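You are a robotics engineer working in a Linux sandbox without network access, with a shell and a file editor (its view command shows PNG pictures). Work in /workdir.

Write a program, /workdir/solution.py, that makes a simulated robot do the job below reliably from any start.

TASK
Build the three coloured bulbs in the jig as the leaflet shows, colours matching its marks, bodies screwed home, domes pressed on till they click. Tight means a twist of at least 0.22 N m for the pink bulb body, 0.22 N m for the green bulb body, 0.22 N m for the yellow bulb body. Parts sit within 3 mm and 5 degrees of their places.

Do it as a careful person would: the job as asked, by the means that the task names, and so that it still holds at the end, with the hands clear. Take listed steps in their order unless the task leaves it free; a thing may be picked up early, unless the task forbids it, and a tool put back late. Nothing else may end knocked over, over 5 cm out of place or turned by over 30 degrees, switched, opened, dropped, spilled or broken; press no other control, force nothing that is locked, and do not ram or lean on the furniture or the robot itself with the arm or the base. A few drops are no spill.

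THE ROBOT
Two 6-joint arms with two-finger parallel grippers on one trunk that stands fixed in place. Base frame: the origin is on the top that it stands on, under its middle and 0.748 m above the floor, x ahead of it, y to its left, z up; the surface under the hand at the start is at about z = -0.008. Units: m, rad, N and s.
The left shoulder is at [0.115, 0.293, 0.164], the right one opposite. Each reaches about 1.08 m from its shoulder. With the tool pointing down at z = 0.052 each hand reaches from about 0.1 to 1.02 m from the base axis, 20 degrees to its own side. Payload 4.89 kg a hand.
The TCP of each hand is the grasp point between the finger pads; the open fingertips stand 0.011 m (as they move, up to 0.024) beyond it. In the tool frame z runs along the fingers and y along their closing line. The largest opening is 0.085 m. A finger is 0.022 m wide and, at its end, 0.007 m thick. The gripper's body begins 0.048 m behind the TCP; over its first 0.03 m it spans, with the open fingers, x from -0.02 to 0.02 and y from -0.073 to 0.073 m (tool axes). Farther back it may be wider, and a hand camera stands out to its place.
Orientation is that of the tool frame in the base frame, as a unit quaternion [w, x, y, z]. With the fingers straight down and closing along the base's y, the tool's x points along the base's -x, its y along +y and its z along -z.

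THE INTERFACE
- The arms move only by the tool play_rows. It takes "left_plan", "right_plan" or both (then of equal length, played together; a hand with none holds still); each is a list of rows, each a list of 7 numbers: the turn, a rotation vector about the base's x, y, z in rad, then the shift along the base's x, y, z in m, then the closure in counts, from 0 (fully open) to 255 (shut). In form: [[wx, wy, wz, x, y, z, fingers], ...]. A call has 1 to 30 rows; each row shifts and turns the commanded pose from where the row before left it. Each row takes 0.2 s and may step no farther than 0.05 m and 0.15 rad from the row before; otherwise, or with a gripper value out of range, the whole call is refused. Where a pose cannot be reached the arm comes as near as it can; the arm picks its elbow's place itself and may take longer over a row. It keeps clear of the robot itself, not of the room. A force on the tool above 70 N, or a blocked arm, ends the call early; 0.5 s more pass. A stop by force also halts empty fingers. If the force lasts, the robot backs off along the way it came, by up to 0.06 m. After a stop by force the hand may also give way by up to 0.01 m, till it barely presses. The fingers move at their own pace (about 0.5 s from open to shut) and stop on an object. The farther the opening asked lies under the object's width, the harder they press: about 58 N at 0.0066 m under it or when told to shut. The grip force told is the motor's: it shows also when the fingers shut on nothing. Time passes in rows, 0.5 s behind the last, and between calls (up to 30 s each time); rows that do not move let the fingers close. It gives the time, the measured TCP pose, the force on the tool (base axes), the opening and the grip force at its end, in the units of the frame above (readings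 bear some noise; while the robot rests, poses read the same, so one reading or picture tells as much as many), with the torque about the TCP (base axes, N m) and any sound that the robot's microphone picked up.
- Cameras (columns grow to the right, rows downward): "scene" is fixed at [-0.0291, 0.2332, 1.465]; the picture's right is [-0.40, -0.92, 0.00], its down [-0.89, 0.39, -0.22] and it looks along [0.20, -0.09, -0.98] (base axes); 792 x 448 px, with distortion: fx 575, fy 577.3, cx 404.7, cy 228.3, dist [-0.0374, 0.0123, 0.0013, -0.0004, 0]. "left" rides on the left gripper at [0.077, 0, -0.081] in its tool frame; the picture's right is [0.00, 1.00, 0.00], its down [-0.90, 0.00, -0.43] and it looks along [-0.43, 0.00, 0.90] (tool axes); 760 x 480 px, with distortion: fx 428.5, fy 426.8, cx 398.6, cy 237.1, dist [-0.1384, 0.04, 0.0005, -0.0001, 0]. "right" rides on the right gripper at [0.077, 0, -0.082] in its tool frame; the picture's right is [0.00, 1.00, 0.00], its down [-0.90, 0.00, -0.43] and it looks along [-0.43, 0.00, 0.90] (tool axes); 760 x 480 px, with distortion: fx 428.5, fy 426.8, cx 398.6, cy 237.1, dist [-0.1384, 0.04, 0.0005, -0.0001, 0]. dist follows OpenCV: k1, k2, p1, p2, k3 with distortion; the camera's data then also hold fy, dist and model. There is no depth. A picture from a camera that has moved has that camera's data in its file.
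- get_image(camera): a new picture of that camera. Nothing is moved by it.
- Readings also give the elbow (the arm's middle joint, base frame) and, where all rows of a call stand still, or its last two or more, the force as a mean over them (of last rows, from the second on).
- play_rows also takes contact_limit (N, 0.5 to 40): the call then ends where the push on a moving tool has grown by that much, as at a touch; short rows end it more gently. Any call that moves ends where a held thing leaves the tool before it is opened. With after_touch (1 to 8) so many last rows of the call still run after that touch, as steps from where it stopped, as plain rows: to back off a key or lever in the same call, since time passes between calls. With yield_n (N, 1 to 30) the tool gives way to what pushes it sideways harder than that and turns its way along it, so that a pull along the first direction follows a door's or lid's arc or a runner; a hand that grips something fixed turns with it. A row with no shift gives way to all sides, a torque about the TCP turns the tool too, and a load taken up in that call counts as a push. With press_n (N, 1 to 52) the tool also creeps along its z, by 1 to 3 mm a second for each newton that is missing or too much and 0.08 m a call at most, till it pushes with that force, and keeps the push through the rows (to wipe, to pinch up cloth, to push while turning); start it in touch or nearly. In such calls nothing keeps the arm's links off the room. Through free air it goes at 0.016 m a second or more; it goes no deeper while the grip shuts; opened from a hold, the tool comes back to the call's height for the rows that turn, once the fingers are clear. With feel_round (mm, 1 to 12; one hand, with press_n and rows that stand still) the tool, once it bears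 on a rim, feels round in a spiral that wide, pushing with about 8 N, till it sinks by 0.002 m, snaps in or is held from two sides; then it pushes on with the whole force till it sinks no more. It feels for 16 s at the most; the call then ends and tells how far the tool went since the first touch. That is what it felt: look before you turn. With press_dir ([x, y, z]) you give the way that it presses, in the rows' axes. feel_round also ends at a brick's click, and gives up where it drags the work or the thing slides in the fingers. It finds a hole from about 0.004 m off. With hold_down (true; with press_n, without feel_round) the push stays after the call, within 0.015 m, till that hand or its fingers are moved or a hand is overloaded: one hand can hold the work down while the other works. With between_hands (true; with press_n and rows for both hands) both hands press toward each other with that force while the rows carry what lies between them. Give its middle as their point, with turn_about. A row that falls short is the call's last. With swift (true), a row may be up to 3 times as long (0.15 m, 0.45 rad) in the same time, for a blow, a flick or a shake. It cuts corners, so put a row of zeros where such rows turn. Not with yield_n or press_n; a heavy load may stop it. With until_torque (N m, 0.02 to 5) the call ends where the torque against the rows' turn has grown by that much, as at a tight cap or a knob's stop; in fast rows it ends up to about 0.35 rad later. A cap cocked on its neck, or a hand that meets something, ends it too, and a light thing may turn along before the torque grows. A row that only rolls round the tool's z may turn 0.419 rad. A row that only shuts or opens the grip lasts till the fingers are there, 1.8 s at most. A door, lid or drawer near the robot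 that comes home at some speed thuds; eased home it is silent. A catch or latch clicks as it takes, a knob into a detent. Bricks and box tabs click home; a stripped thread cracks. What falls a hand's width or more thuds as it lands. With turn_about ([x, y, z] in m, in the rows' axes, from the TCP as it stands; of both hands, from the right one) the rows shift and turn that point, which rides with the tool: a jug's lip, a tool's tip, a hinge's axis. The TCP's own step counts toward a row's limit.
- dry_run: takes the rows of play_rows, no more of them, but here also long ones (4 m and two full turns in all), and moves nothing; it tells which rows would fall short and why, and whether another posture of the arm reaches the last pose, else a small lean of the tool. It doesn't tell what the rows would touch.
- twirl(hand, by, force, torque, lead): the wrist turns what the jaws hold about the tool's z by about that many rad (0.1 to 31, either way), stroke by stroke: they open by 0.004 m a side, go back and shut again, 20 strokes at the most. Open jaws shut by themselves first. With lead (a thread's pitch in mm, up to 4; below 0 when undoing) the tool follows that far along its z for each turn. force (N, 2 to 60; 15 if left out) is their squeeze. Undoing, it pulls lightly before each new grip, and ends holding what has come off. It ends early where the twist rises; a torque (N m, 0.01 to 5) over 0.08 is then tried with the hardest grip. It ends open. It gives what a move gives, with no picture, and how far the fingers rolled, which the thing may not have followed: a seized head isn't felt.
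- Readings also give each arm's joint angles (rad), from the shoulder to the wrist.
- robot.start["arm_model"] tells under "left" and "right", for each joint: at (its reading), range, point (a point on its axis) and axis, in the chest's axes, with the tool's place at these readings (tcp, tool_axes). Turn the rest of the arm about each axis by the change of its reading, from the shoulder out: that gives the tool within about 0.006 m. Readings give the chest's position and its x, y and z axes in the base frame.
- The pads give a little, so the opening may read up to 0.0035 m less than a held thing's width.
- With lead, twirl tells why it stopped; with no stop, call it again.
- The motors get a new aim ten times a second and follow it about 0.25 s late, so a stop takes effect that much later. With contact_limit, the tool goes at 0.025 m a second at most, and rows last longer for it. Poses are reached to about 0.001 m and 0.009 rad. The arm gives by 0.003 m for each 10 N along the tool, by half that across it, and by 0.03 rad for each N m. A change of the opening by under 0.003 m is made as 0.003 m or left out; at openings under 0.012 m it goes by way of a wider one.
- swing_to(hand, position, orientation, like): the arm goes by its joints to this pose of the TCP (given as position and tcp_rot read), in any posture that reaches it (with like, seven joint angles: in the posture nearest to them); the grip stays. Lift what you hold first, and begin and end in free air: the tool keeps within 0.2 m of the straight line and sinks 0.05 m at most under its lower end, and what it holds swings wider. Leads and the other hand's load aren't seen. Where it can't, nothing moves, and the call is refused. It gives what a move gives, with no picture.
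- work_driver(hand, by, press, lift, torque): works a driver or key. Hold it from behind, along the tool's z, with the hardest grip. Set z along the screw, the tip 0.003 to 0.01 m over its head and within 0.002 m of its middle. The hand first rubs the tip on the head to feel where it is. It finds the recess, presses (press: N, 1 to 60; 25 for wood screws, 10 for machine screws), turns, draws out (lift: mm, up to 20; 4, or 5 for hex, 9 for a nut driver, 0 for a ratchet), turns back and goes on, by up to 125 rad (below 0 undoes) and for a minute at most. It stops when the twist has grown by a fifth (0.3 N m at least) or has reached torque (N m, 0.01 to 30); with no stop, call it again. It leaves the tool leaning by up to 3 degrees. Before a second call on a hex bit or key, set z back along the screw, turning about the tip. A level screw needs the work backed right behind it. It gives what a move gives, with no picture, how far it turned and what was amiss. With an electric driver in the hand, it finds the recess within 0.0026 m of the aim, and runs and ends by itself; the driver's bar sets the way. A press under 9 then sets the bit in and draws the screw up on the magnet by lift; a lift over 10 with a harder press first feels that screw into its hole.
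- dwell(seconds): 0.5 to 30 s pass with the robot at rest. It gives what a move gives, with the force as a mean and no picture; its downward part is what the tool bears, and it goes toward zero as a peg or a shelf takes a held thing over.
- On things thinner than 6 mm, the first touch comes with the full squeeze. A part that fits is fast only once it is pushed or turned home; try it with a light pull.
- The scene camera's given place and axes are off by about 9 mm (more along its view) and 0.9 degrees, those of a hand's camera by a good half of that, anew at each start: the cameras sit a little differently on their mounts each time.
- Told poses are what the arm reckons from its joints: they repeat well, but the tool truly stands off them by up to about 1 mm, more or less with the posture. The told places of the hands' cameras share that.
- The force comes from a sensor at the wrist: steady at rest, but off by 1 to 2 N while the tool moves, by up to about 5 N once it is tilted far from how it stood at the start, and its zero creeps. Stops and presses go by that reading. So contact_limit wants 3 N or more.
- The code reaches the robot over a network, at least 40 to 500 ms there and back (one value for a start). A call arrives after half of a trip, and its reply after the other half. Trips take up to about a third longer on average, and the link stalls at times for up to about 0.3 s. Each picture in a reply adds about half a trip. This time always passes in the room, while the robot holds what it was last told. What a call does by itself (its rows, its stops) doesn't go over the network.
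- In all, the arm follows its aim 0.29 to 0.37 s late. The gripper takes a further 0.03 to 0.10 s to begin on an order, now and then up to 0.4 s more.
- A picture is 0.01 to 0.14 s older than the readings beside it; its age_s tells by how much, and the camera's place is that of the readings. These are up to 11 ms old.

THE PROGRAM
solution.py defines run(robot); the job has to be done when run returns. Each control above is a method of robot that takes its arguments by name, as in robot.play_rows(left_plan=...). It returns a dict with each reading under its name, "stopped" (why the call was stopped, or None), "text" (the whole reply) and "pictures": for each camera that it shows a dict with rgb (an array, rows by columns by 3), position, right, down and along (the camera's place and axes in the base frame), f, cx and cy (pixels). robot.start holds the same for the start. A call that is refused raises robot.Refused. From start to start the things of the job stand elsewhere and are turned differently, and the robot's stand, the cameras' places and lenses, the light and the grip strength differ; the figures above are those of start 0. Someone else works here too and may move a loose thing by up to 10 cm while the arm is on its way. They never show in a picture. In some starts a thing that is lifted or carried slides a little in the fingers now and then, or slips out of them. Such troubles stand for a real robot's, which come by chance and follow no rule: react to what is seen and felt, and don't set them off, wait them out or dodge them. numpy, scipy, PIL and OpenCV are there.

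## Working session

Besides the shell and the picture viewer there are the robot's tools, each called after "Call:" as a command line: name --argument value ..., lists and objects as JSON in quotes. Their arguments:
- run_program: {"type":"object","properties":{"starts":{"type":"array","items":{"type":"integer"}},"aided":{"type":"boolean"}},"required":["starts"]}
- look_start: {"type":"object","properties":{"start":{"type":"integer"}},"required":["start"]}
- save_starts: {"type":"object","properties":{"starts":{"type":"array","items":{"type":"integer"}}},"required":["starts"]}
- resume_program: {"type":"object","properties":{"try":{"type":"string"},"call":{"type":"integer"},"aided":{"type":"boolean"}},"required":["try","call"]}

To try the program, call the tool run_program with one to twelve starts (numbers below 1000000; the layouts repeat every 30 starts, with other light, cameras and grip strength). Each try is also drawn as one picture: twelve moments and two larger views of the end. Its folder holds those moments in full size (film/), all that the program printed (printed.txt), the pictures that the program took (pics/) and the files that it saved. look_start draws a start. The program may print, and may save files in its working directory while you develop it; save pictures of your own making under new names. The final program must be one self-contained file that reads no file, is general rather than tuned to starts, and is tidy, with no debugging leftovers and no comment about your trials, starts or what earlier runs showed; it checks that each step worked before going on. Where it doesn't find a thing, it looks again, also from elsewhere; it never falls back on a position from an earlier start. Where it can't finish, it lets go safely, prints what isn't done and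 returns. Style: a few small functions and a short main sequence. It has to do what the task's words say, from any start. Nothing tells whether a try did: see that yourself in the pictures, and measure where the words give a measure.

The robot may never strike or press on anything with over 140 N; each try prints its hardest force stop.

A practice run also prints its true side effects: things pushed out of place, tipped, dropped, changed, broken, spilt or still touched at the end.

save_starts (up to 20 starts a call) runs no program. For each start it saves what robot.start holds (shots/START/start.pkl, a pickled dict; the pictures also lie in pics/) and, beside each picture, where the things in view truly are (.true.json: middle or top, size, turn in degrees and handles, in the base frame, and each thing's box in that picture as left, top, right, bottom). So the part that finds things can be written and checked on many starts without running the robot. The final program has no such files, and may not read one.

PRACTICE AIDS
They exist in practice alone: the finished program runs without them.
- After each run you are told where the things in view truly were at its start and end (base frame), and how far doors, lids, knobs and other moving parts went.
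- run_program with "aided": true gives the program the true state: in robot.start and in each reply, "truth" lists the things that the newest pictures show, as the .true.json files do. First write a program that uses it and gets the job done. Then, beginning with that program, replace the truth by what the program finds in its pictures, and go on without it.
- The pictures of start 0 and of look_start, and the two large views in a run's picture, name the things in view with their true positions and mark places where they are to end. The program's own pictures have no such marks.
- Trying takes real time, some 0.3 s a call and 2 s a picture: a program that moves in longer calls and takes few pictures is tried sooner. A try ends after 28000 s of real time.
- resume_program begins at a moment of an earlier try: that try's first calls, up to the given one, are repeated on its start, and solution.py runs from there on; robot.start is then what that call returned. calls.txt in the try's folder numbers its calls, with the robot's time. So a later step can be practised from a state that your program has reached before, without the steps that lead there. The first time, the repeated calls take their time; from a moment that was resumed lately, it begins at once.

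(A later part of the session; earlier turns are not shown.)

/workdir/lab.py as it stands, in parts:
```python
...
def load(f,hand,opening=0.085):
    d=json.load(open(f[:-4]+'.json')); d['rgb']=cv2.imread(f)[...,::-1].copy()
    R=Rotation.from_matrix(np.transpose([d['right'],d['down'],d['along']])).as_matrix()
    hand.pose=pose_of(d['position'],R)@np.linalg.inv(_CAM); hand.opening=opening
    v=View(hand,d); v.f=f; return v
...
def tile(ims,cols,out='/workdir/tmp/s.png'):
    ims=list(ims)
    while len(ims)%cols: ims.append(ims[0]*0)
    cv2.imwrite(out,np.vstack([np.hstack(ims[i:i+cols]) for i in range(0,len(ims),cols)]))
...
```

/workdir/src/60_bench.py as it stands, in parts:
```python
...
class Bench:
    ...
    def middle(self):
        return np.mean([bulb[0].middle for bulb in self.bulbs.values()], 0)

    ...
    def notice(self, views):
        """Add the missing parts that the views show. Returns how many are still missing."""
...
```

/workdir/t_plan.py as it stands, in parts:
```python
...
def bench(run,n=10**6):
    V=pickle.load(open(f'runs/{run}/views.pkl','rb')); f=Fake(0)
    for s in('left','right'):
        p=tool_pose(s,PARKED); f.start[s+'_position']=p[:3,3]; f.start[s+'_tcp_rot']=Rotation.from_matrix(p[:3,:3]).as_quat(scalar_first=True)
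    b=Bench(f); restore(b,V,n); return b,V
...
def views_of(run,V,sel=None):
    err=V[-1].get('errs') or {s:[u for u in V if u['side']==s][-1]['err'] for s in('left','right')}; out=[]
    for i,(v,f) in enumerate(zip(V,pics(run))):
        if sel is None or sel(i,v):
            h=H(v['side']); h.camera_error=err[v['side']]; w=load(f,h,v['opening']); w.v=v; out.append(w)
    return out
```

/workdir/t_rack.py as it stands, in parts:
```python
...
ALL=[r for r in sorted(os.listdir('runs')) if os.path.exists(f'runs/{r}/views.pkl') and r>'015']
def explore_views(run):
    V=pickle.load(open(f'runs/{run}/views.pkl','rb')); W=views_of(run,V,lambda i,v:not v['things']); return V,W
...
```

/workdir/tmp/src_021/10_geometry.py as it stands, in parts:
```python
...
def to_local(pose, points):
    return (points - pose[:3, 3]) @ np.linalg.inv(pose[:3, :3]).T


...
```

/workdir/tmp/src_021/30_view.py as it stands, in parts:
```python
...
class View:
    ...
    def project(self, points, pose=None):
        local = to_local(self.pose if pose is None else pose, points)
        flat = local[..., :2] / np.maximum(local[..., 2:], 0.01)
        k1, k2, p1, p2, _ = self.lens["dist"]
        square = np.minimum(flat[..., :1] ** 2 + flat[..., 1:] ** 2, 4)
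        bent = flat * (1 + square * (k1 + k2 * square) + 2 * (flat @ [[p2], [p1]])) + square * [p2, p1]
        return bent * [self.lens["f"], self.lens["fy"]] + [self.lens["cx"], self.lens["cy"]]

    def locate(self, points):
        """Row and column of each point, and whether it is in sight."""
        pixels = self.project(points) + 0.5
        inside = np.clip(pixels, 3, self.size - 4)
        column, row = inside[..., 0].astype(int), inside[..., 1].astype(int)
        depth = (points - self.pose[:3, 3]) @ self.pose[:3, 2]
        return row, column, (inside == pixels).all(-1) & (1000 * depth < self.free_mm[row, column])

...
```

```bash
cd /workdir && cat src/70_grasp.py src/80_job.py
```

```text
# ---------------------------------------------------------------- picking up and setting down

HEADINGS = turn("z", np.arange(24) * np.pi / 12)
UPSIDE_DOWN = 1.75


def grasp_poses(thing, grip, rotations, depth, table):
    """Tool poses with those rotations whose fingertips reach so deep past the grip, as far as they may."""
    across, along = rotations[..., 0], rotations[..., 2]
    tips = to_world(thing.pose, UP * grip.height) + along * depth
    floor = thing.pose[2, 3] + grip.lowest if lean(thing.pose) < 0.1 else table + 0.003
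    lack = np.maximum(floor - tips[:, 2:] + 0.011 * abs(across[:, 2:]), 0)
    aside = across * np.clip(3 * lack * across[:, 2:], -0.006, 0.006)
    return pose_of(tips + aside + UP * (lack - aside[:, 2:]) - along * fingertip(grip.width), rotations)


def backed_off(poses, kind, extra=0.0):
    """The poses drawn back until the fingertips are clear of such a part."""
    return poses @ pose_of(-UP * (max(kind.height - kind.grips[0].lowest, kind.radius) + 0.012 + extra))


def grasps(thing, table):
    """Batches of grasps across the thing's axis, the best first: their merit, grip, tool poses and each pose's share of the merit."""
    slants = np.arange(0, min(lean(thing.pose) + 0.8, 3.15), np.pi / 20)
    best = lean(thing.pose) * (1 if lean(thing.pose) > UPSIDE_DOWN else 0.6)
    grips = thing.kind.grips if lean(thing.pose) < 0.1 else sorted(thing.kind.grips, key=lambda grip: -grip.width)
    batches = [(np.exp(-(slant - best) ** 2) * (0.6 if slant else 1) * 0.4 ** rank * merit, grip, slant, depth)
               for rank, grip in enumerate(grips) for slant in slants for depth, merit in ((0.014, 1), (0.007, 0.8))]
    for merit, grip, slant, depth in sorted(batches, key=lambda batch: -batch[0]):
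        rotations = np.vstack([thing.pose[:3, :3] @ HEADINGS @ turn("y", way) @ DOWNWARD for way in {slant, -slant}])
        poses = grasp_poses(thing, grip, rotations[(rotations[:, 2, 2] < -0.2) & (abs(rotations[:, 2, 1]) < 0.7)], depth, table)
        balls = hand_balls(grip.width)
        centres = to_local(thing.pose, to_world(poses, balls[:, :3]))
        fits = (thing.kind.distance(centres) > balls[:, 3] - 0.0027).all(1)
        stands = (centres[:, -9:, 2] > balls[-9:, 3] + 0.012).all(1) | (min(slant, best) > UPSIDE_DOWN)
        if fits.any():
            yield merit, grip, poses[fits], (np.where(stands, 1, 0.4) * (1 - poses[:, 2, 1] ** 2))[fits]


def plan_grasp(bench, thing, failed):
    """The hand, the grip, the tool's pose and the opening that leave the most room round the thing."""
    best = (0, None)
    for merit, grip, poses, shares in grasps(thing, bench.table):
        if best[0] > merit:
            break
        merit *= shares * 0.3 ** sum(abs(poses[:, :3, 1] @ old[:3, 1]) > 0.9 for old in failed)
        for hand in bench.hands:
            stretch = np.linalg.norm(to_world(MIRROR[hand.side], thing.middle) - HUB)
            handy = 1 - 0.4 * max(stretch - 0.5, 0) - 0.01 * abs(joints_for(hand.side, poses)[0][:, 5])
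            shut = hand.clearance(poses, grip.width, ignore=[thing])
            for play in (0.022, 0.012, 0.007) if shut.max() > 0 else ():
                room = np.min([shut] + [hand.clearance(stage, grip.width + play, ignore=[thing])
                                        for stage in (poses, poses @ pose_of(-UP * 0.016), backed_off(poses, thing.kind))], 0)
                worth = np.tanh(room / 0.006) * merit * handy * (0.56 + 20 * play)
                best = max(best, (worth.max(), (hand, grip, poses[worth.argmax()], grip.width + play)), key=lambda choice: choice[0])
    if best[1] is None:
        raise Trouble(f"no hand can get at the {thing.name}")
    return best[1]


def confirm(hand, thing, leeway):
    """Check in a new view that the thing is still in its place, and note that place exactly."""
    spread = ON_TABLE if lean(thing.pose) < 0.1 else [0.03, 0.03, 0.03, 0.005, 0.005, 0.001]
    view = hand.look()
    seen = fitted(thing, [view], spread, hand.bench.around(thing), reaches=(12, 8, 5, 3, 2))
    if seen.score < 0.45 or np.linalg.norm(seen.middle - thing.middle) > leeway:
        raise Trouble(f"the {thing.name} is not where it was")
    thing.pose = seen.pose


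def take_hold(hand, thing, grip, grasp, opening):
    grasp = np.linalg.inv(thing.pose) @ grasp
    hand.open_to(opening)
    hand.travel(backed_off(thing.pose @ grasp, thing.kind))
    confirm(hand, thing, 0.006)
    hand.slide(backed_off(thing.pose @ grasp, thing.kind, -0.004))
    if hand.feel(thing.pose @ grasp):
        raise Trouble(f"the fingers touched something beside the {thing.name}")
    confirm(hand, thing, 0.004)
    hand.close_on(grip)
    hand.load = replace(thing, pose=np.linalg.inv(hand.pose) @ thing.pose)
    hand.load.pose[1, 3] -= hand.load.middle[1]


def lift(hand):
    foot = (hand.pose @ hand.load.pose)[2, 3] - hand.bench.table
    if hand.feel(raised(hand.aim, 0.025 if foot < 0.02 else 0.045), 0.005, 25):
        raise Trouble(f"the {hand.load.name} does not come up")


def fit_load(hand, view, guess, spread, squashes, reaches=(16, 10, 6, 3, 2)):
    """The load, with its pose in the tool's frame, fitted to the view from a guess and scored strictly."""
    fits = []
    for squash in squashes:
        shape = np.linalg.inv(guess) @ np.diag([1, 1 - squash, 1, 1]) @ guess
        seen = fitted(replace(hand.load, pose=hand.pose @ guess @ shape), [view], spread, (), hand.pose[:3, :3], reaches)
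        pose = np.linalg.inv(hand.pose) @ seen.pose @ np.linalg.inv(shape)
        fits.append(replace(seen, pose=pose, score=(seen.score + support(seen, [view], strictness=2.2)) / 2))
    return best_of(fits)


def slid_poses(hand, view):
    """Guesses at how the load has slid in the fingers, by its colours in the view."""
    def poses(rows):
        return pose_of(rows[..., 3:], Rotation.from_rotvec(rows[..., :3]).as_matrix()) @ hand.load.pose

    def rate(rows):
        return agreement(spots, hand.pose @ poses(rows), [view]) - 0.003 * ((rows / SLIDING) ** 2).sum(1)
    spots, rng = part_pattern(hand.load.kind, hand.load.colour), np.random.default_rng(0)
    return (poses(climb(rate, rng.normal(size=(12, 6)) * SLIDING, SLIDING / 3, 1 + i % 4)) for i in range(40))


def check_load(hand, view):
    """Measure how the held thing sits in the fingers; it counts as having slid only where that fits better."""
    load, squashes = hand.load, hand.load.kind.squashes
    seen = fit_load(hand, view, load.pose, GRIPPED, squashes, (6, 4, 2.5, 2))
    slid = fit_load(hand, view, load.pose, SLIDING, squashes)
    if slid.score > seen.score + (0.01 if np.linalg.norm(slid.middle - seen.middle) > 0.0012 else 0.08):
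        seen = slid
    for guess in slid_poses(hand, view) if seen.score < 0.85 else ():
        if fit_load(hand, view, guess, SLIDING, squashes[len(squashes) // 2:][:1]).score > 0.7 * seen.score:
            slid = fit_load(hand, view, guess, SLIDING, squashes)
            seen = slid if slid.score > seen.score + 0.04 else seen
    if seen.score < 0.4 or not hand.holds():
        raise Trouble(f"the {load.name} is not in the fingers as it should be")
    load.pose = seen.pose


def is_straight(load, within=0.35):
    """Whether the load's axis runs along the fingers."""
    return load.pose[2, 2] < -np.cos(within)


def poses_over(hand, point, turns=HEADINGS, leaning=0.0):
    """Tool poses that stand the load on a point, upright or with so much lean."""
    axis = hand.load.pose[:3, 2]
    up = axis * np.cos(leaning) + unit(axis * axis[2] - UP) * np.sin(leaning)
    rotations = turns @ Rotation.align_vectors(UP, hand.pose[:3, :3] @ up)[0].as_matrix() @ hand.pose[:3, :3]
    lowest = (hand.load.kind.corners @ [-np.sin(leaning), np.cos(leaning)]).min()
    return pose_of(point - UP * lowest - rotations @ hand.load.pose[:3, 3], rotations)


def let_go(hand, kind):
    hand.load = None
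    hand.open_to(min(hand.opening + 0.012, WIDE))
    hand.slide(backed_off(hand.aim, kind, 0.01), 0.008)


def meeting_place(giver, holds):
    """A pose for the giver at which the other hand gets at the load with ease, and which of the holds that one takes."""
    def ease(hand, poses, other_at=None):
        return np.minimum(hand.clearance(poses, WIDE, other_at=other_at), 0.04) * np.sin(joints_for(hand.side, poses)[0][:, 4])
    places = pose_of([0.31, 0, 0.3], (HEADINGS[:, None] @ turn("y", np.pi / 2) @ HEADINGS[::2]).reshape(-1, 3, 3))
    offers = places @ np.linalg.inv(giver.load.pose)
    choices = [(min(own, ease(giver.other, place @ hold[None])[0], ease(giver.other, place @ raised(hold, 0.08)[None], offer)[0]), offer, hold)
               for place, offer, own in zip(places, offers, ease(giver, offers)) if own > 0 for hold in holds]
    return max(choices, key=lambda choice: choice[0])[1:]


def hand_over(giver):
    """Pass a load that is held from its foot's side to the other hand, which takes it from the top."""
    taker, load, grip = giver.other, giver.load, giver.load.kind.grips[0]
    crosswise = turn("z", np.arctan2(load.pose[1, 1], load.pose[1, 0])) @ HEADINGS[::12] @ DOWNWARD
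    offer, hold = meeting_place(giver, pose_of(UP * (grip.lowest + fingertip(grip.width)), crosswise))
    giver.travel(offer)
    check_load(giver, giver.look())
    thing = replace(load, pose=giver.pose @ load.pose)
    try:
        take_hold(taker, thing, grip, thing.pose @ hold, grip.width + 0.022)
    finally:
        spare = giver if taker.load else taker
        let_go(spare, load.kind)
        spare.park()
    return taker


def free_spot(hand, away):
    """A roomy place on the table about so far away, the least lean that the load can be given there, and the tool's pose for it."""
    bench, kind = hand.bench, hand.load.kind
    spots = np.array([(x, y, bench.table) for x in np.arange(0.14, 0.56, 0.03) for y in np.arange(-0.57, 0.58, 0.03)
                      if np.hypot(x - HUB[0], abs(y) + HUB[1]) > 0.33 and np.linalg.norm(bench.middle[:2] - [x, y]) < 0.48])
    room = np.min([distance_to(solid, spots + UP * 0.02) for solid in bench.solids()], 0)
    stretch = np.linalg.norm(to_world(MIRROR[hand.side], spots) - HUB, axis=1)
    cost = abs(np.hypot(*(spots - hand.pose[:3, 3]).T[:2]) - away) - 10 * np.minimum(room, 0.075) + 3 * np.maximum(stretch, 0.75)
    for leaning in (0, 1.2) if kind.height > 2 * kind.radius else (0, 0.6, 0.8, 1.0, 1.2):
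        for spot in spots[np.argsort(cost)[:60]]:
            poses = poses_over(hand, spot, leaning=leaning)
            room = np.min([hand.clearance(stage, hand.opening + 0.014, hand.load) for stage in
                           (poses, raised(poses, 0.02), backed_off(poses, kind, 0.01))], 0)
            if room.max() > 0.01:
                return spot, leaning, poses[(np.minimum(room, 0.02) + 0.001 * HEADINGS[:, 0, 0]).argmax()]
    raise Trouble(f"there is no place to set the {hand.load.name} down")


def set_down(hand, away=0.0):
    """Put the load on a free part of the table, as upright as the hand can."""
    with suppress(Trouble):
        check_load(hand, hand.look())
    if not is_straight(hand.load, UPSIDE_DOWN):
        hand = hand_over(hand)
    spot, leaning, pose = free_spot(hand, away)
    hand.travel(raised(pose, 0.03))
    with suppress(Trouble):
        check_load(hand, hand.look())
    pose = poses_over(hand, spot, np.eye(3), leaning)
    hand.slide(raised(pose, 0.025), 0.005)
    if hand.feel(raised(pose, 0.008)):
        hand.slide(raised(pose, 0.04), 0.005)
        raise Trouble(f"something lies under the {hand.load.name}")
    hand.feel(raised(pose, -0.002), 0.0015, 3)
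    thing = replace(hand.load, pose=pose_of(spot))
    let_go(hand, thing.kind)
    if leaning:
        hand.bench.search(thing, spot)
    else:
        hand.bench.loose.append(thing)


def empty_hands(bench):
    """Set down what the hands hold; failing that, lower it until it rests on something."""
    for away in (0, 0.12, 0.2):
        for hand in filter(Hand.is_laden, bench.hands):
            with suppress(Trouble):
                set_down(hand, away)
    for hand in filter(Hand.is_laden, bench.hands):
        with suppress(Trouble):
            hand.feel(raised(hand.aim, bench.table - hand.aim[2, 3]))
            let_go(hand, hand.load.kind)
    for hand in bench.hands:
        hand.load = None


# ---------------------------------------------------------------- building

PITCH, TIGHT, HARDEST_PRESS = 0.0038, 0.34, 54
FACET = np.pi / 5


def seat_of(hand, bulb, kind, view):
    """Where the view puts the foot of the next part on the bulb."""
    base = bulb[:2][-1]
    others = hand.bench.around(base) + [replace(hand.load, pose=hand.pose @ hand.load.pose)]
    seen = fitted(base, [view], [1e-5, 1e-5, 1e-5, 0.002, 0.002, 1e-5], others)
    if seen.score < 0.4 or np.linalg.norm(seen.middle - base.middle) > 0.004:
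        raise Trouble(f"the {base.name} is not as it was")
    return np.r_[seen.pose[:2, 3], hand.bench.table + kind.seat]


def carry_to(hand, bulb):
    """Bring the load over the bulb, a little aside so that the camera sees both."""
    kind = hand.load.kind
    poses = poses_over(hand, bulb[0].pose[:3, 3] + UP * kind.seat)
    above = raised(poses, kind.entry + 0.018) @ pose_of([-0.012, 0, 0])
    room = np.minimum(hand.clearance(poses, hand.opening + 0.014, ignore=bulb), hand.clearance(above, hand.opening, hand.load))
    roll, now = joints_for(hand.side, poses)[0][:, 5], joints_for(hand.side, hand.pose[None])[0][0, 5]
    hand.travel(above[(np.minimum(room, 0.012) - 0.0005 * abs(roll - now) - 0.001 * abs(roll)).argmax()])


def insert(hand, bulb):
    """Lower the load into its place until it rests there; later attempts aim a little aside and push harder."""
    kind = hand.load.kind
    carry_to(hand, bulb)
    above = hand.aim
    for attempt in range(6):
        view = hand.look()
        check_load(hand, view)
        if not is_straight(hand.load):
            raise Trouble(f"the {hand.load.name} has turned in the fingers")
        nudge = swept(np.array([0.0007 * max(attempt - 1, 0) ** 0.5, 0]), 2.4 * attempt)
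        push = 5 if kind is DOME else 5 + 2 * attempt
        pose = poses_over(hand, seat_of(hand, bulb, kind, view) + nudge, np.eye(3))
        hand.slide(raised(pose, kind.entry + 0.004), 0.007)
        touched = hand.feel(raised(pose, 0.007), 0.004, push) or hand.feel(raised(pose, -kind.leeway - push / 2500), 0.0015, push)
        if touched and abs(hand.pose[2, 3] - pose[2, 3]) < kind.leeway:
            return
        hand.slide(raised(pose, kind.entry + 0.004), 0.007)
        hand.slide(above, 0.007)
    raise Trouble(f"the {hand.load.name} does not go in")


def screw_home(hand):
    """Turn the held body clockwise, stroke by stroke, until it takes the full twist."""
    axis = (hand.pose @ hand.load.pose)[:3, 3]
    hand.load = None

    def turned(angles, lead=PITCH):
        poses = pose_of(axis - np.outer(angles, UP) * lead / (2 * np.pi), turn("z", -angles)) @ pose_of(-axis) @ hand.aim
        return poses[np.cumprod(hand.clearance(poses, hand.grip.width + 0.014) > 0.002, dtype=bool)]

    careful = 0
    for _ in range(150):
        stroke = turned(np.arange(1, 48) * 0.12)
        if not len(stroke):
            hand.open_to(hand.grip.width + 0.014)
            back = turned(-np.arange(1, 46) * FACET / 5, 0)
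            hand.arrive([hand.aim, *back[:len(back) // 5 * 5]])
            hand.close_on(hand.grip)
        elif not careful:
            careful = 0 if hand.play(stroke, until_torque=0.1) else 5
        else:
            hand.play(turned(np.full(3, 0.012)))
            twist = hand.read("ft_torque")[2]
            if twist > TIGHT and hand.play([hand.aim] * 2) and hand.read("ft_torque")[2] > TIGHT - 0.04:
                return
            careful = 5 if twist > 0.07 else careful - 1
    raise Trouble("the bulb body does not get tight")


def press_home(hand, dome, since):
    """Press on the dome's top with shut fingers, ever harder by the arm's give, until it has clicked."""
    def clicked():
        return any("snap" in text or "click" in text for text in hand.bench.replies[since:])
    above, top = hand.aim, pose_of(to_world(dome.pose, UP * DOME.height) + UP * fingertip(0), hand.aim[:3, :3])
    hand.open_to(0)
    hand.slide(raised(top, 0.008), 0.005)
    touched = hand.feel(raised(top, -0.005), 0.0015, 3)
    for _ in range(14):
        if touched and not clicked() and hand.read("force")[2] < HARDEST_PRESS:
            touched = hand.play([raised(hand.aim, -0.0015), *[raised(hand.aim, -0.003)] * 3])
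    hand.play(hand.line(raised(top, 0.015), 0.005))
    hand.slide(above, 0.008)
    hand.open_to(WIDE)
    if not clicked():
        raise Trouble(f"the {dome.name} does not click")


def check_built(hand, bulb, thing):
    """Look that the part sits in its place on the bulb, and note that place exactly."""
    thing.pose = raised(hand.bench.seat(bulb, thing.kind), -thing.kind.travel)
    seen = fitted(thing, [hand.look()], [0.02, 0.02, 1e-5, 0.002, 0.002, 0.001], hand.bench.around(thing))
    if seen.score < 0.4 or lean(seen.pose) > 0.08 or np.linalg.norm(seen.middle - thing.middle) > 0.003:
        raise Trouble(f"the {thing.name} does not sit right")
    thing.pose[:2, 3] = to_world(seen.pose, UP * thing.kind.height)[:2]


def in_place(bench, thing, bulb):
    x, y, z = to_local(bench.seat(bulb, thing.kind), thing.pose[:3, 3])
    return np.hypot(x, y) < 0.003 and -0.003 - thing.kind.travel < z < 0.003 and lean(thing.pose) < 0.1


def choose(bench, kind, colour):
    """The loose part for a bulb that is nearest to it."""
    for looks in (SECOND_SURVEY, None):
        parts = [thing for thing in bench.loose if thing.kind is kind and thing.colour in (colour, "")]
        if parts:
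            return min(parts, key=lambda thing: np.linalg.norm(thing.middle - bench.bulbs[colour][0].middle))
        if looks:
            bench.notice(bench.survey(looks))
    raise Trouble(f"no {kind.name} is to be found for the {colour} bulb")


def recover(hand, thing):
    """Empty the hands, take them out of the way and find the thing again."""
    bench, known = hand.bench, len(hand.bench.loose)
    empty_hands(bench)
    if len(bench.loose) > known:
        return
    if hand.aim[2, 3] < 0.16:
        with suppress(Trouble):
            let_go(hand, thing.kind)
    point = thing.middle if thing in bench.loose else np.r_[hand.pose[:2, 3], bench.table]
    bench.loose = [other for other in bench.loose if other is not thing]
    hand.rise()
    bench.search(thing, point)


def build(bench, kind, colour):
    """Put one part on a bulb and make it fast."""
    bulb, failed, since = bench.bulbs[colour], [], len(bench.replies)
    for _ in range(10):
        if bench.knocks > 1:
            raise Trouble("something unseen is in the arms' way")
        thing = choose(bench, kind, colour)
        hand, grip, grasp, opening = plan_grasp(bench, thing, failed)
        try:
            hand.other.park()
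            take_hold(hand, thing, grip, grasp, opening)
            bench.loose.remove(thing)
            if not in_place(bench, thing, bulb):
                lift(hand)
                if not is_straight(hand.load, 0.1) or grip is not kind.grips[0]:
                    set_down(hand)
                    continue
                insert(hand, bulb)
            if kind is BODY:
                screw_home(hand)
            let_go(hand, kind)
            check_built(hand, bulb, thing)
            if kind is DOME:
                press_home(hand, thing, since)
                check_built(hand, bulb, thing)
            return bulb.append(thing)
        except Trouble as trouble:
            print(f"Trying again: {trouble}.")
            failed.append(grasp)
            recover(hand, thing)
    raise Trouble(f"the {kind.name} could not be put on the {colour} bulb")


def build_stage(bench, kind):
    """Add that kind of part to each bulb that is ready for it; parts that lie by the jig come first, while there is room."""
    lying = [thing.colour for thing in bench.loose if thing.kind is kind and lean(thing.pose) > 0.1]
    for colour in sorted(COLOURS, key=lambda colour: colour not in lying):
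        if len(bench.bulbs[colour]) == STAGES.index(kind) + 1:
            try:
                build(bench, kind, colour)
            except Trouble as trouble:
                print(f"Giving up the {colour} bulb: {trouble}.")
                withdraw(bench)


def withdraw(bench):
    """Empty the hands and take them clear of the work."""
    empty_hands(bench)
    for hand in bench.hands:
        with suppress(Trouble):
            hand.park()


def run(robot):
    bench = Bench(robot)
    try:
        bench.explore()
        for kind in STAGES:
            build_stage(bench, kind)
    except Trouble as trouble:
        print(f"Giving up: {trouble}.")
    withdraw(bench)
    undone = [f"the {colour} bulb's {kind.name}" for colour in COLOURS for kind in STAGES[len(bench.bulbs.get(colour, [])[1:]):]]
    print(f"Not done: {', '.join(undone)}." if undone else "All three bulbs are built.")
```

```bash
cd /workdir && cat dev.py drop.py ed.py lab.py t_rack.py t_plan.py lg.sh
```

```text
# ---- development logging (never part of the final file)
import time as _t, pickle as _p, traceback as _tb
_L=[]; _B=[None]; _V=[]
def _log(*a): _L.append(f"{_B[0].reading['t']:7.1f} c{_N[0]} "+' '.join(str(x) for x in a))
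_N=[0]; _TR=[[]]
def _mm(v): return (np.asarray(v)*1000).round(1).tolist()
def _true(t):
    c=[u for u in _TR[0] if u['name']==t.name]
    if not c: return ''
    u=min(c,key=lambda u:np.linalg.norm(t.middle-u['centre'])); return f"| true {u['centre']} tilt {u['tilt']} err {_mm(t.middle-u['centre'])}"
def _wrap(name,fmt,owner=None):
    f=getattr(owner,name) if owner else globals()[name]
    def g(*a,**k):
        try: r=f(*a,**k)
        except Trouble as e:
            if not getattr(e,'told',0): e.told=1; _log('TROUBLE in',name,':',e,_S[-3:],[(h.pose[:3,3].round(3).tolist(),h.opening,float(h.read('finger_force'))) for h in _B[0].hands if h.pose[0,3]>-.15])
            raise
        s=fmt(r,*a,**k)
        if s is not None: _log(name,s)
        return r
    setattr(owner,name,g) if owner else globals().__setitem__(name,g)
import sys as _s
def _fit(r,t,views,*a,**k):
    who=_s._getframe(2).f_code.co_name
    if who=='fit_load': pass
    elif who!='part_near': return f"{who} {t.name} sc {r.score:.2f} d {_mm(r.middle-t.middle)} lean {np.degrees(lean(r.pose)):.1f} {_true(r)}"
_S=[]
_wrap('fitted',_fit)
def _cl(r,h,v):
    t=replace(h.load,pose=h.pose@h.load.pose); s=f"{t.name} sc {' '.join(_S[:2])} {max(_S)} lean {np.degrees(lean(t.pose)):.1f} {h.opening} {h.read('finger_force')} {_true(t)}"; _S.clear(); return s
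_wrap('fit_load',lambda r,*a:_S.append(f'{r.score:.2f}'))
_wrap('check_load',_cl)
_wrap('calibrate',lambda r,h,v,j:f"{h.side} {len(v)} {h.camera_error.round(4)} {r[:3,3].round(4)}")
_wrap('find_fixture',lambda r,f,v,*a:f"{r[0][:2,3].round(3)} {r[1]:.2f}" if len(v)>1 else None)
_wrap('find_parts',lambda r,k,c,*a:f"{c} {k.name} "+' '.join(f"{t.middle.round(3)} {np.degrees(lean(t.pose)):.0f} sc {t.score:.2f}" for t in r))
_wrap('plan_grasp',lambda r,b,t,*a:f"==== {t.name} {t.middle.round(3)} {r[0].side} tilt {np.degrees(np.arccos(np.clip(-r[2][2,2],-1,1))):.0f} open {r[3]:.3f}")
_wrap('feel',lambda r,h,p,*a,**k:f"{r} off {_mm(h.pose[:3,3]-p[:3,3])} F {h.read('force')}",Hand)
_wrap('close_on',lambda r,h,*a:f"{h.opening} {h.read('finger_force')}",Hand)
_wrap('winding_route',lambda r,*a:len(r),Router)
_wrap('look',lambda r,h:_V.append(dict(n=_N[0],side=h.side,pose=h.pose,opening=h.opening,err=h.camera_error.copy(),errs={u.side:u.camera_error for u in h.bench.hands},truth=_TR[0],table=h.bench.table,things=[(t.kind.name,t.colour,t.pose.copy()) for t in h.bench.things()],load=h.load and (h.load.kind.name,h.load.colour,h.load.pose.copy()),fixed=h.bench.fixed)),Hand)
_wrap('screw_home',lambda r,h,*a:f"T {h.read('ft_torque')} F {h.read('force')}")
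for _n in ('take_hold','lift','recover','insert','set_down','press_home','check_built','let_go','hand_over','free_spot'): _wrap(_n,lambda *a,**k:None)
_init=Bench.__init__
def _i(s,robot): _B[0]=s; _init(s,robot)
Bench.__init__=_i
_run=run
def run(robot):
    class R:
        def __getattr__(s,k):
            f=getattr(robot,k)
            if k not in('play_rows','get_image','dwell','dry_run'): return f
            def g(**kw):
                _N[0]+=1; r=f(**kw); _TR[0]=r.get('truth',_TR[0])
                if k=='play_rows':
                    sd='left' if 'left_plan' in kw else 'right'; tx=r['text']
                    if 'heard' in tx: _log('HEARD',tx[tx.index('heard'):][:50].split('\n')[0],len(kw[sd+'_plan']))
                    if 'until_torque' in kw: _log('turn',len(kw[sd+'_plan']),(r['stopped'] or '')[:18],r[sd+'_ft_torque'],r[sd+'_force'])
                    elif _s._getframe(3).f_code.co_name=='screw_home': _L[-1]+=f" {r[sd+'_ft_torque'][2]}"
                    elif r['stopped'] and 'contact_limit' not in kw: _log('STOPPED',r['stopped'][:150])
                return r
            return g
    t0=_t.time()
    try: _run(R()); end='END'
    except Exception: end='CRASH '+_tb.format_exc()
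    b=_B[0]; _V[-1].update(errs={u.side:u.camera_error for u in b.hands},last=dict(table=b.table,fixed=b.fixed,things=[(t.kind.name,t.colour,t.pose.copy()) for t in b.things()],hands={u.side:(u.pose,u.opening) for u in b.hands}))
    _log(end); open('log.txt','w').write('\n'.join(_L)); _p.dump(_V,open('views.pkl','wb'))
    LF=[t['centre'] for v in _V for t in v['truth'] if t['name']=='leaflet']
    print(end[-150:],'leaflet moved',np.ptp(LF,axis=0).max().round(3) if LF else '?',[len(b)-1 for b in _B[0].bulbs.values()],'cpu',round(_t.process_time()),'wall',round(_t.time()-t0),'MB',__import__('resource').getrusage(0).ru_maxrss//1024)


# ---- development only: drop one part of each kind on purpose, to try the recovery
_ins=insert; _done=set(); _rng=[None]
def insert(hand,bulb):
    k=hand.load.kind
    if _rng[0] is None: _rng[0]=np.random.default_rng(int(abs(bulb[0].pose[1,3])*1e6))
    if k in _done: return _ins(hand,bulb)
    _done.add(k); rng=_rng[0]; spot,_,pose=free_spot(hand,0.1)
    for _ in range(200):
        tilt=rng.choice([0.3,1.3,2.0,2.0]); p=pose_of(spot+UP*rng.uniform(.1,.24 if tilt>1.5 else .16),turn('z',rng.uniform(-3,3))@turn('y',tilt)@DOWNWARD)
        if hand.clearance(p[None],WIDE)[0]>.02: break
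    hand.travel(p); _log('DROP',hand.load.name,tilt,p[:3,3].round(3)); l,hand.load=hand.load,None; hand.open_to(WIDE); hand.play([hand.aim]*10); hand.load=l
    raise Trouble('dropped '+l.name)
import glob,re
def sub(a,b,files=None):
    hit=[f for f in (files or sorted(glob.glob('/workdir/src/*.py'))) if a in open(f).read()]
    assert len(hit)==1 and open(hit[0]).read().count(a)==1,(hit,a[:60])
    s=open(hit[0]).read(); open(hit[0],'w').write(s.replace(a,b))
def redef(new,name=None):
    """replace a top-level function or a method by its new text"""
    new=new.strip('\n'); m=re.search(r'^( *)def (\w+)',name or new,re.M); ind,name=m.groups()
    pat=re.compile(rf'^{ind}def {name}\(.*\n(?:(?:\n)*{ind} +.*(?:\n|$))*',re.M)
    hit=[f for f in sorted(glob.glob('/workdir/src/*.py')) if pat.search(open(f).read())]
    assert len(hit)==1,(name,hit); s=open(hit[0]).read(); assert len(pat.findall(s))==1,name
    open(hit[0],'w').write(pat.sub(lambda m:new+'\n',s))
"""offline helper: loads src pieces and saved pictures"""
import glob,json,sys,time,pickle,os
exec(''.join(open(f).read() for f in sorted(glob.glob('/workdir/src/*.py'))))
np.set_printoptions(precision=4,suppress=True,linewidth=170)
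_CAM=pose_of([0.077,0,-0.0813],Rotation.from_matrix(np.array([[0,1,0],[-.9027,0,-.4302],[-.4302,0,.9027]]).T).as_matrix())
class H:
    def __init__(s,side): s.side=side; s.camera_error=np.zeros(6)
    balls=Hand.balls
def load(f,hand,opening=0.085):
    d=json.load(open(f[:-4]+'.json')); d['rgb']=cv2.imread(f)[...,::-1].copy()
    R=Rotation.from_matrix(np.transpose([d['right'],d['down'],d['along']])).as_matrix()
    hand.pose=pose_of(d['position'],R)@np.linalg.inv(_CAM); hand.opening=opening
    v=View(hand,d); v.f=f; return v
def pics(run,side='*'): return [f for f in sorted(glob.glob(f'/workdir/runs/{run}/pics/*_{side}.png'),key=lambda f:int(f.split('/')[-1].split('_')[0])) if '/000_' not in f and 'scene' not in f]
def tile(ims,cols,out='/workdir/tmp/s.png'):
    ims=list(ims)
    while len(ims)%cols: ims.append(ims[0]*0)
    cv2.imwrite(out,np.vstack([np.hstack(ims[i:i+cols]) for i in range(0,len(ims),cols)]))
def classes(v):
    C=np.array([(180,50,255),(0,200,0),(0,230,255),(255,60,0),(20,60,110),(255,255,255)],float)
    im=np.clip(finish_table()[v.shades][...,:6].astype(float)@C,0,255).astype(np.uint8)
    im=np.maximum(im,cv2.imread(v.f)//3); m=(v.free<1).astype(np.uint8)
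    im[cv2.dilate(m,np.ones((3,3)))>m]=(0,0,255); return im
def draw(v,things=(),fix=(),sc=1):
    im=cv2.imread(v.f).copy(); im=cv2.resize(im,None,fx=sc,fy=sc,interpolation=cv2.INTER_CUBIC if sc>1 else cv2.INTER_AREA)
    def dots(P,c):
        for x,y in (v.project(P)+.5)*sc-.5:
            if abs(x)<5000 and abs(y)<5000: cv2.circle(im,(int(x*16),int(y*16)),12,c,-1,cv2.LINE_AA,4)
    for t in things: dots(t.contour(v,[u for u in things if u is not t and np.linalg.norm(u.middle-t.middle)<.15])[0],(0,0,255))
    for f,p in fix: dots(to_world(p,f[0][0]),(255,255,0))
    return im
def crop(v,things,at,half=.045,n=260):
    d=np.linalg.norm(at-v.pose[:3,3]); r=v.lens['f']*half/d; sc=n/2/r; im=draw(v,things,sc=sc); c=(v.project(at)+.5)*sc-.5
    return cv2.getRectSubPix(im,(n,n),tuple(map(float,c)))
def yaw(p): return round(float(np.degrees(np.arctan2(p[1,0],p[0,0]))),1)
from t_plan import *
ALL=[r for r in sorted(os.listdir('runs')) if os.path.exists(f'runs/{r}/views.pkl') and r>'015']
def explore_views(run):
    V=pickle.load(open(f'runs/{run}/views.pkl','rb')); W=views_of(run,V,lambda i,v:not v['things']); return V,W
if __name__=='__main__':
  ims=[]
  for run in ALL:
    V,W=explore_views(run); F=V[-1]['fixed']
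    if len(F)<12: continue
    rack=F[8][0]; s=[support(Thing(RING,'',rack@r),W) for r in RINGS]; print(run,rack[:2,3].round(3),np.round(s,2))
    if run=='019_start31':
        for w in sorted(W,key=lambda w:np.linalg.norm(w.project(np.array([.46,-.03,0]))-[400,180]))[:2]: ims+=[draw(w),classes(w)]
  tile(ims,2)
from lab import *
exec(open('state.py').read())
from fake import Fake
def bench(run,n=10**6):
    V=pickle.load(open(f'runs/{run}/views.pkl','rb')); f=Fake(0)
    for s in('left','right'):
        p=tool_pose(s,PARKED); f.start[s+'_position']=p[:3,3]; f.start[s+'_tcp_rot']=Rotation.from_matrix(p[:3,:3]).as_quat(scalar_first=True)
    b=Bench(f); restore(b,V,n); return b,V
def plan(b,t):
    t0=time.time()
    try: h,gr,g,o=plan_grasp(b,t,[])
    except Trouble as e: return print(e)
    print(t.name,t.middle,h.side,'tool z',g[:3,2],'y',g[:3,1],'rel %.0f'%np.degrees(np.arccos(-g[:3,2]@t.pose[:3,2])),'open',round(o,4),'room',h.clearance(g[None],o,ignore=[t]),'%.1fs'%(time.time()-t0))
if __name__=='__main__':
    b,V=bench(sys.argv[1])
    for t in b.loose:
        if lean(t.pose)>.1: plan(b,t)
    for u in b.bulbs.values(): del u[1:]
    for t in b.loose:
        if lean(t.pose)>.1: plan(b,t)
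def views_of(run,V,sel=None):
    err=V[-1].get('errs') or {s:[u for u in V if u['side']==s][-1]['err'] for s in('left','right')}; out=[]
    for i,(v,f) in enumerate(zip(V,pics(run))):
        if sel is None or sel(i,v):
            h=H(v['side']); h.camera_error=err[v['side']]; w=load(f,h,v['opening']); w.v=v; out.append(w)
    return out
#!/bin/sh
# lg.sh run [before] [after]
grep -B${2:-3} -A${3:-3} -E "TROUBLE|STOPPED" runs/$1/log.txt | sed -e 's/| true \[[^]]*\]//; s/(the readings.*measured one//; s/fitted //' | cut -c1-220
```

View /workdir/tmp/s.png

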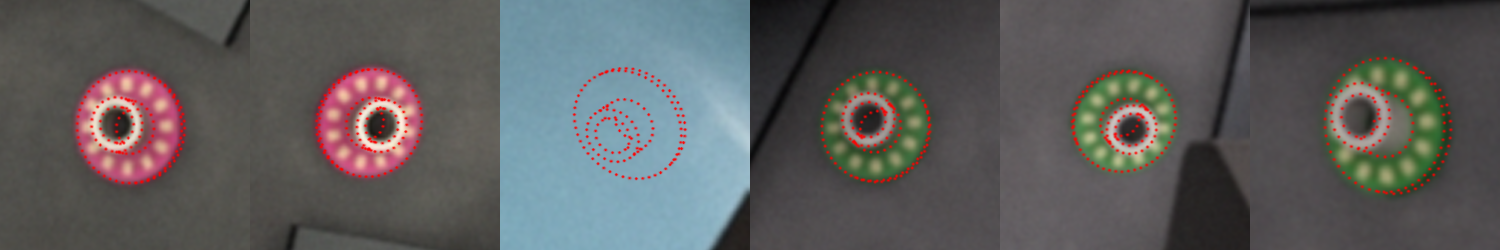

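```bash
cd /workdir && cat cover.py truth.py state.py fake.py | head -120; ls runs | tail -30; df -h . | tail -1
```

```text
from solution import *
import fake,itertools
b=Bench(fake.Fake(0)); h=b.hands[1]
g=np.array([(x,y,0.01) for x in np.arange(-.1,.67,.02) for y in np.arange(-.68,.681,.02)])
def want(p):
    r=np.hypot(p[0]-.06,abs(p[1])-.42)
    return r>.12 and np.hypot(p[0],p[1])>.085 and not (p[0]<0 and abs(p[1])<.08) and not(p[0]<.05 and abs(p[1])>.55) and np.hypot(p[0]-.28,p[1]*.62)<.5
g=g[[want(p) for p in g]]; mir=[np.argmin(np.linalg.norm(g-p*[1,-1,1],axis=1)) for p in g]
C=[];V=[]
for x,y,hd,t in itertools.product(np.arange(-.1,.56,.05),np.arange(-.65,.26,.05),range(-180,180,30),(0,.3)):
    T=viewpoint(np.array([x,y,0]),np.radians(hd),.45,t)
    if h.clearance(T[None],.085)[0]<.03: continue
    c=to_world(T,CAMERA_AT); d=(g-c)@T[:3,:3]; z=d@CAMERA_ALONG; u=d[:,1]/z; v=d@np.array([-.903,0,-.43])/z
    ok=(abs(u)<.8)&(abs(v)<.48)&((v<.1)|(abs(u)<.25))&(np.linalg.norm(d,axis=1)<.56)&(np.linalg.norm((g-c)[:,:2],axis=1)<.85*c[2])
    B,R=h.balls(T[None],.085); O,RO=h.other.balls(tool_pose('left',PARKED)[None],.085)
    B=np.vstack([B[0,:25],O[0,:14],[[0,0,.03],[.04,0,.1],[-.04,0,.1]]]); R=np.r_[R[:25],RO[:14],.055,.04,.04]
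    e=unit(g-c); s=np.clip(e@(B-c).T,0,np.linalg.norm(g-c,axis=1)[:,None])
    ok&=(np.linalg.norm(c+e[:,None]*s[...,None]-B,axis=2)-R>.012).all(1)
    C.append((round(x,2),round(y,2),hd,t)); V.append(ok.astype(int)+ok[mir])
V=np.array(V); print(len(C),len(g))
f=lambda n:(n>=1).sum(-1)*1.0+(n>=2).sum(-1)*.15+(n>=3).sum(-1)*.02
for N in (6,7):
    S=[]
    for i in range(N): S.append(f(V[S].sum(0)+V).argmax())
    for it in range(6):
        for i in range(N): S[i]=f(V[S].sum(0)-V[S[i]]+V).argmax()
    n=V[S].sum(0); print(N,(n==0).sum(),(n==1).sum(),g[(n==0)&(g[:,1]<0)][:,:2].round(2).tolist())
    for s in S: print('  ',[float(v) for v in C[s]],joints_for('right',viewpoint(np.array([*C[s][:2],0]),np.radians(C[s][2]),.45,C[s][3])[None])[0].round(1))
import json,pickle,glob,os
def things(s):
    T={}
    for c in ('scene','left','right'):
        for t in json.load(open(f'/workdir/shots/{s}/pics/000_{c}.true.json'))['things']:
            T[(t['name'],tuple(t['centre']))]=t
    return T
"""offline: rebuild a Bench from views.pkl"""
KINDS={k.name:k for k in STAGES}
def restore(b,V,n):
    V=[v for v in V if v['n']<=n]; v=dict(V[-1]); v.update(v.get('last',{}) if n>v['n'] else {})
    b.table,b.fixed,b.headroom=v['table'],list(v['fixed']),0.001
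    if b.fixed[0][1][0]==0.168:
        S=turn("y", -np.arctan2(0.265, 0.193)); L=b.fixed[0][0]@np.linalg.inv(pose_of(S@[0.164,0,-0.08],S))
        b.fixed[0]=(L@LEAFLET[1][0][0],LEAFLET[1][0][1]); b.fixed+=walls(L[0,3]+.22)
    for h in b.hands: h.camera_error=v['errs'][h.side] if 'errs' in v else [u for u in V if u['side']==h.side][-1]['err']
    jig=b.fixed[1][0]; b.bulbs={c:[Thing(SOCKET,'',jig@s)] for c,s in zip(COLOURS,SOCKETS)}; b.loose=[]
    for k,c,p in sorted(v['things'],key=lambda t:STAGES.index(KINDS[t[0]])):
        t=Thing(KINDS[k],c,p); on=[u for u in b.bulbs.values() if np.linalg.norm((u[0].middle-t.middle)[:2])<.004]
        (on[0] if on else b.loose).append(t)
import pickle,numpy as np,sys
from scipy.spatial.transform import Rotation
class Fake:
    class Refused(Exception): pass
    def __init__(s,n):
        s.start=pickle.load(open(f'/workdir/shots/{n}/start.pkl','rb')); s.st={k:v for k,v in s.start.items() if k!='pictures'}; s.rows=0
    def play_rows(s,**k):
        for side in ('left','right'):
            for r in k.get(side+'_plan',[]):
                assert np.linalg.norm(r[:3])<=.15 and np.linalg.norm(r[3:6])<=.05,r
                s.st[side+'_position']=list(np.array(s.st[side+'_position'])+r[3:6]); s.rows+=1
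                s.st[side+'_tcp_rot']=list((Rotation.from_rotvec(r[:3])*Rotation.from_quat(s.st[side+'_tcp_rot'],scalar_first=True)).as_quat(scalar_first=True))
        return dict(s.st,stopped=None,text="")
    def get_image(s,camera): print(camera,np.round(s.st[camera+'_position'],3),s.rows); return {}
016_start3
016_start9
017_start11
017_start15
017_start17
017_start2
017_start20
017_start22
017_start4
017_start7
018_start11
019_start31
019_start38
019_start40
019_start42
019_start43
019_start44
019_start46
019_start66
019_start83
019_start94
020_start31
021_start31
021_start38
021_start42
021_start43
021_start44
021_start46
021_start48
021_start83
/dev/vda        252G  3.5G   78G   5% /
```

```bash
cd /workdir && cat t_find.py; cat > tmp/x.py <<'EOF'
from t_rack import *
def scores(run):
    V,W=explore_views(run); b,_=bench(run); b.loose=[]
    for u in b.bulbs.values(): del u[1:]
    t0=time.time(); m=b.notice(W)
    s=sorted((round(t.score,2),t.name,t.middle[:2].round(2).tolist()) for t in b.loose)
    print(run,len(W),'missing',m,[(float(a),n,p) for a,n,p in s[:3]],'%.0fs'%(time.time()-t0),flush=True)
for r in ALL:
    if r.startswith('021') or r in('017_start20','019_start94','019_start66','019_start40'): scores(r)
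EOF
cp tmp/x.py t_scores.py; python - < t_scores.py
```

```text
from t_ba import *
import lab
from truth import things
W=[(k,c,1) for k in (DOME,DISC,BODY) for c in COLOURS]+[(DRIVER,'',3),(SINK,'',3)]
for n in map(int,sys.argv[1:]):
    if n in (4,9,20,15): V,hs,TT=dataset(n); V=[v for v in V if v.tag in('survey','cal')]; z=hs['left'].jig[2,3]
    else:
        hs={'left':H('left'),'right':H('right')}; TT=things(n).values()
        V=[load(f,hs[f.split('_')[-1][:-4]]) for f in pics(f'012_start{n}')[:14]]
        jig=find_fixture(JIG,V,-.005)[0]
        z=np.mean([calibrate(h,[v for v in V if v.hand is h and v.locate(jig[:3,3])[2]],jig)[0][2,3] for h in hs.values()])
        for v in V: v.mount()
    lf=find_fixture(LEAFLET,V[:14],-.005)[0]
    T=[t for t in TT if t['name'].split()[-1] in KN]; F=[]
    t0=time.time()
    for k,c,m in W: F+=find_parts(k,c,m+int(os.environ.get('X',0)),V,z,lambda t:-.15<t.middle[0]<.8 and abs(t.middle[1])<.85 and distance_to((lf@LEAFLET[1][0][0],LEAFLET[1][0][1]),t.middle)>0 and not any(overlap(t,u) for u in F))
    print(n,len(T),len(F),round(time.time()-t0),end=': ')
    for f in F:
        t=min(T,key=lambda t:np.linalg.norm(f.middle-t['centre'])); e=(f.middle-t['centre'])*1000; l=round(np.degrees(lean(f.pose)))
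        print(f.kind.name[-4:],round(f.score,2),*([l,t['tilt']] if l or t['tilt'] else []),e.round() if abs(e).max()>2 else '','' if f.name==t['name'] and np.linalg.norm(e)<8 else 'XXX',end='|')
    print()
017_start20 28 missing 0 [(0.57, 'heat sink', [0.31, 0.35]), (0.63, 'heat sink', [0.42, 0.26]), (0.64, 'green bulb dome', [0.34, -0.44])] 20s
019_start40 27 missing 1 [(0.65, 'heat sink', [0.41, 0.47]), (0.67, 'heat sink', [0.2, 0.23]), (0.67, 'yellow bulb dome', [0.16, 0.06])] 21s
019_start66 28 missing 0 [(0.65, 'heat sink', [0.15, 0.35]), (0.68, 'heat sink', [0.26, 0.52]), (0.71, 'heat sink', [0.46, 0.48])] 5s
019_start94 29 missing 0 [(0.69, 'heat sink', [0.23, 0.29]), (0.71, 'heat sink', [0.3, 0.45]), (0.73, 'yellow bulb body', [0.44, -0.11])] 7s
021_start31 30 missing 0 [(0.66, 'heat sink', [0.26, 0.25]), (0.66, 'yellow bulb dome', [0.32, -0.44]), (0.66, 'yellow light disc', [0.17, -0.36])] 5s
021_start38 29 missing 0 [(0.5, 'pink light disc', [0.14, -0.56]), (0.62, 'heat sink', [0.18, 0.31]), (0.7, 'heat sink', [0.48, 0.07])] 27s
021_start42 29 missing 0 [(0.63, 'heat sink', [0.29, 0.43]), (0.64, 'heat sink', [0.63, 0.21]), (0.7, 'heat sink', [0.41, 0.34])] 18s
021_start43 28 missing 0 [(0.68, 'heat sink', [0.18, 0.32]), (0.69, 'heat sink', [0.13, 0.1]), (0.72, 'heat sink', [0.08, 0.29])] 5s
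021_start44 29 missing 0 [(0.68, 'heat sink', [0.23, 0.4]), (0.68, 'heat sink', [0.6, 0.2]), (0.74, 'yellow light disc', [0.39, -0.38])] 5s
021_start46 29 missing 0 [(0.65, 'heat sink', [0.5, 0.15]), (0.68, 'heat sink', [0.47, 0.07]), (0.73, 'bulb driver', [0.23, 0.0])] 5s
021_start48 29 missing 0 [(0.66, 'heat sink', [0.35, 0.3]), (0.66, 'heat sink', [0.43, 0.32]), (0.68, 'heat sink', [0.41, 0.2])] 6s
021_start83 28 missing 1 [(0.58, 'heat sink', [0.1, 0.02]), (0.64, 'heat sink', [0.35, 0.18]), (0.67, 'yellow bulb dome', [0.09, -0.08])] 20s
```

```bash
cd /workdir && cat > tmp/x.py <<'EOF'
from t_rack import *
run='021_start83'
V=pickle.load(open(f'runs/{run}/views.pkl','rb')); W=views_of(run,V,lambda i,v:i<40)
p=np.array([.155,-.361,V[-1]['table']+.006])
ims=[]
for i,w in enumerate(W):
    px=w.project(p)
    if (px>0).all() and (px<w.size).all() and to_local(w.pose,p)[2]>0:
        print(i,w.hand.side,px.round(),w.locate(p)[2],len(w.v['things']))
        im=cv2.imread(w.f); m=(w.free_mm<20000).astype(np.uint8); im[cv2.dilate(m,np.ones((3,3)))>m]=(0,0,255); cv2.circle(im,px.astype(int).tolist(),30,(0,255,255),2); ims.append(cv2.resize(im,None,fx=.6,fy=.6,interpolation=cv2.INTER_AREA))
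tile(ims,3)
EOF
python - < tmp/x.py
```

```text
1 right [543. 382.] False 0
5 right [34. 44.] True 0
12 left [201. 345.] False 0
13 left [297. 364.] True 0
24 right [  1. 168.] False 0
31 right [434. 103.] True 14
32 right [295.  12.] True 14
```

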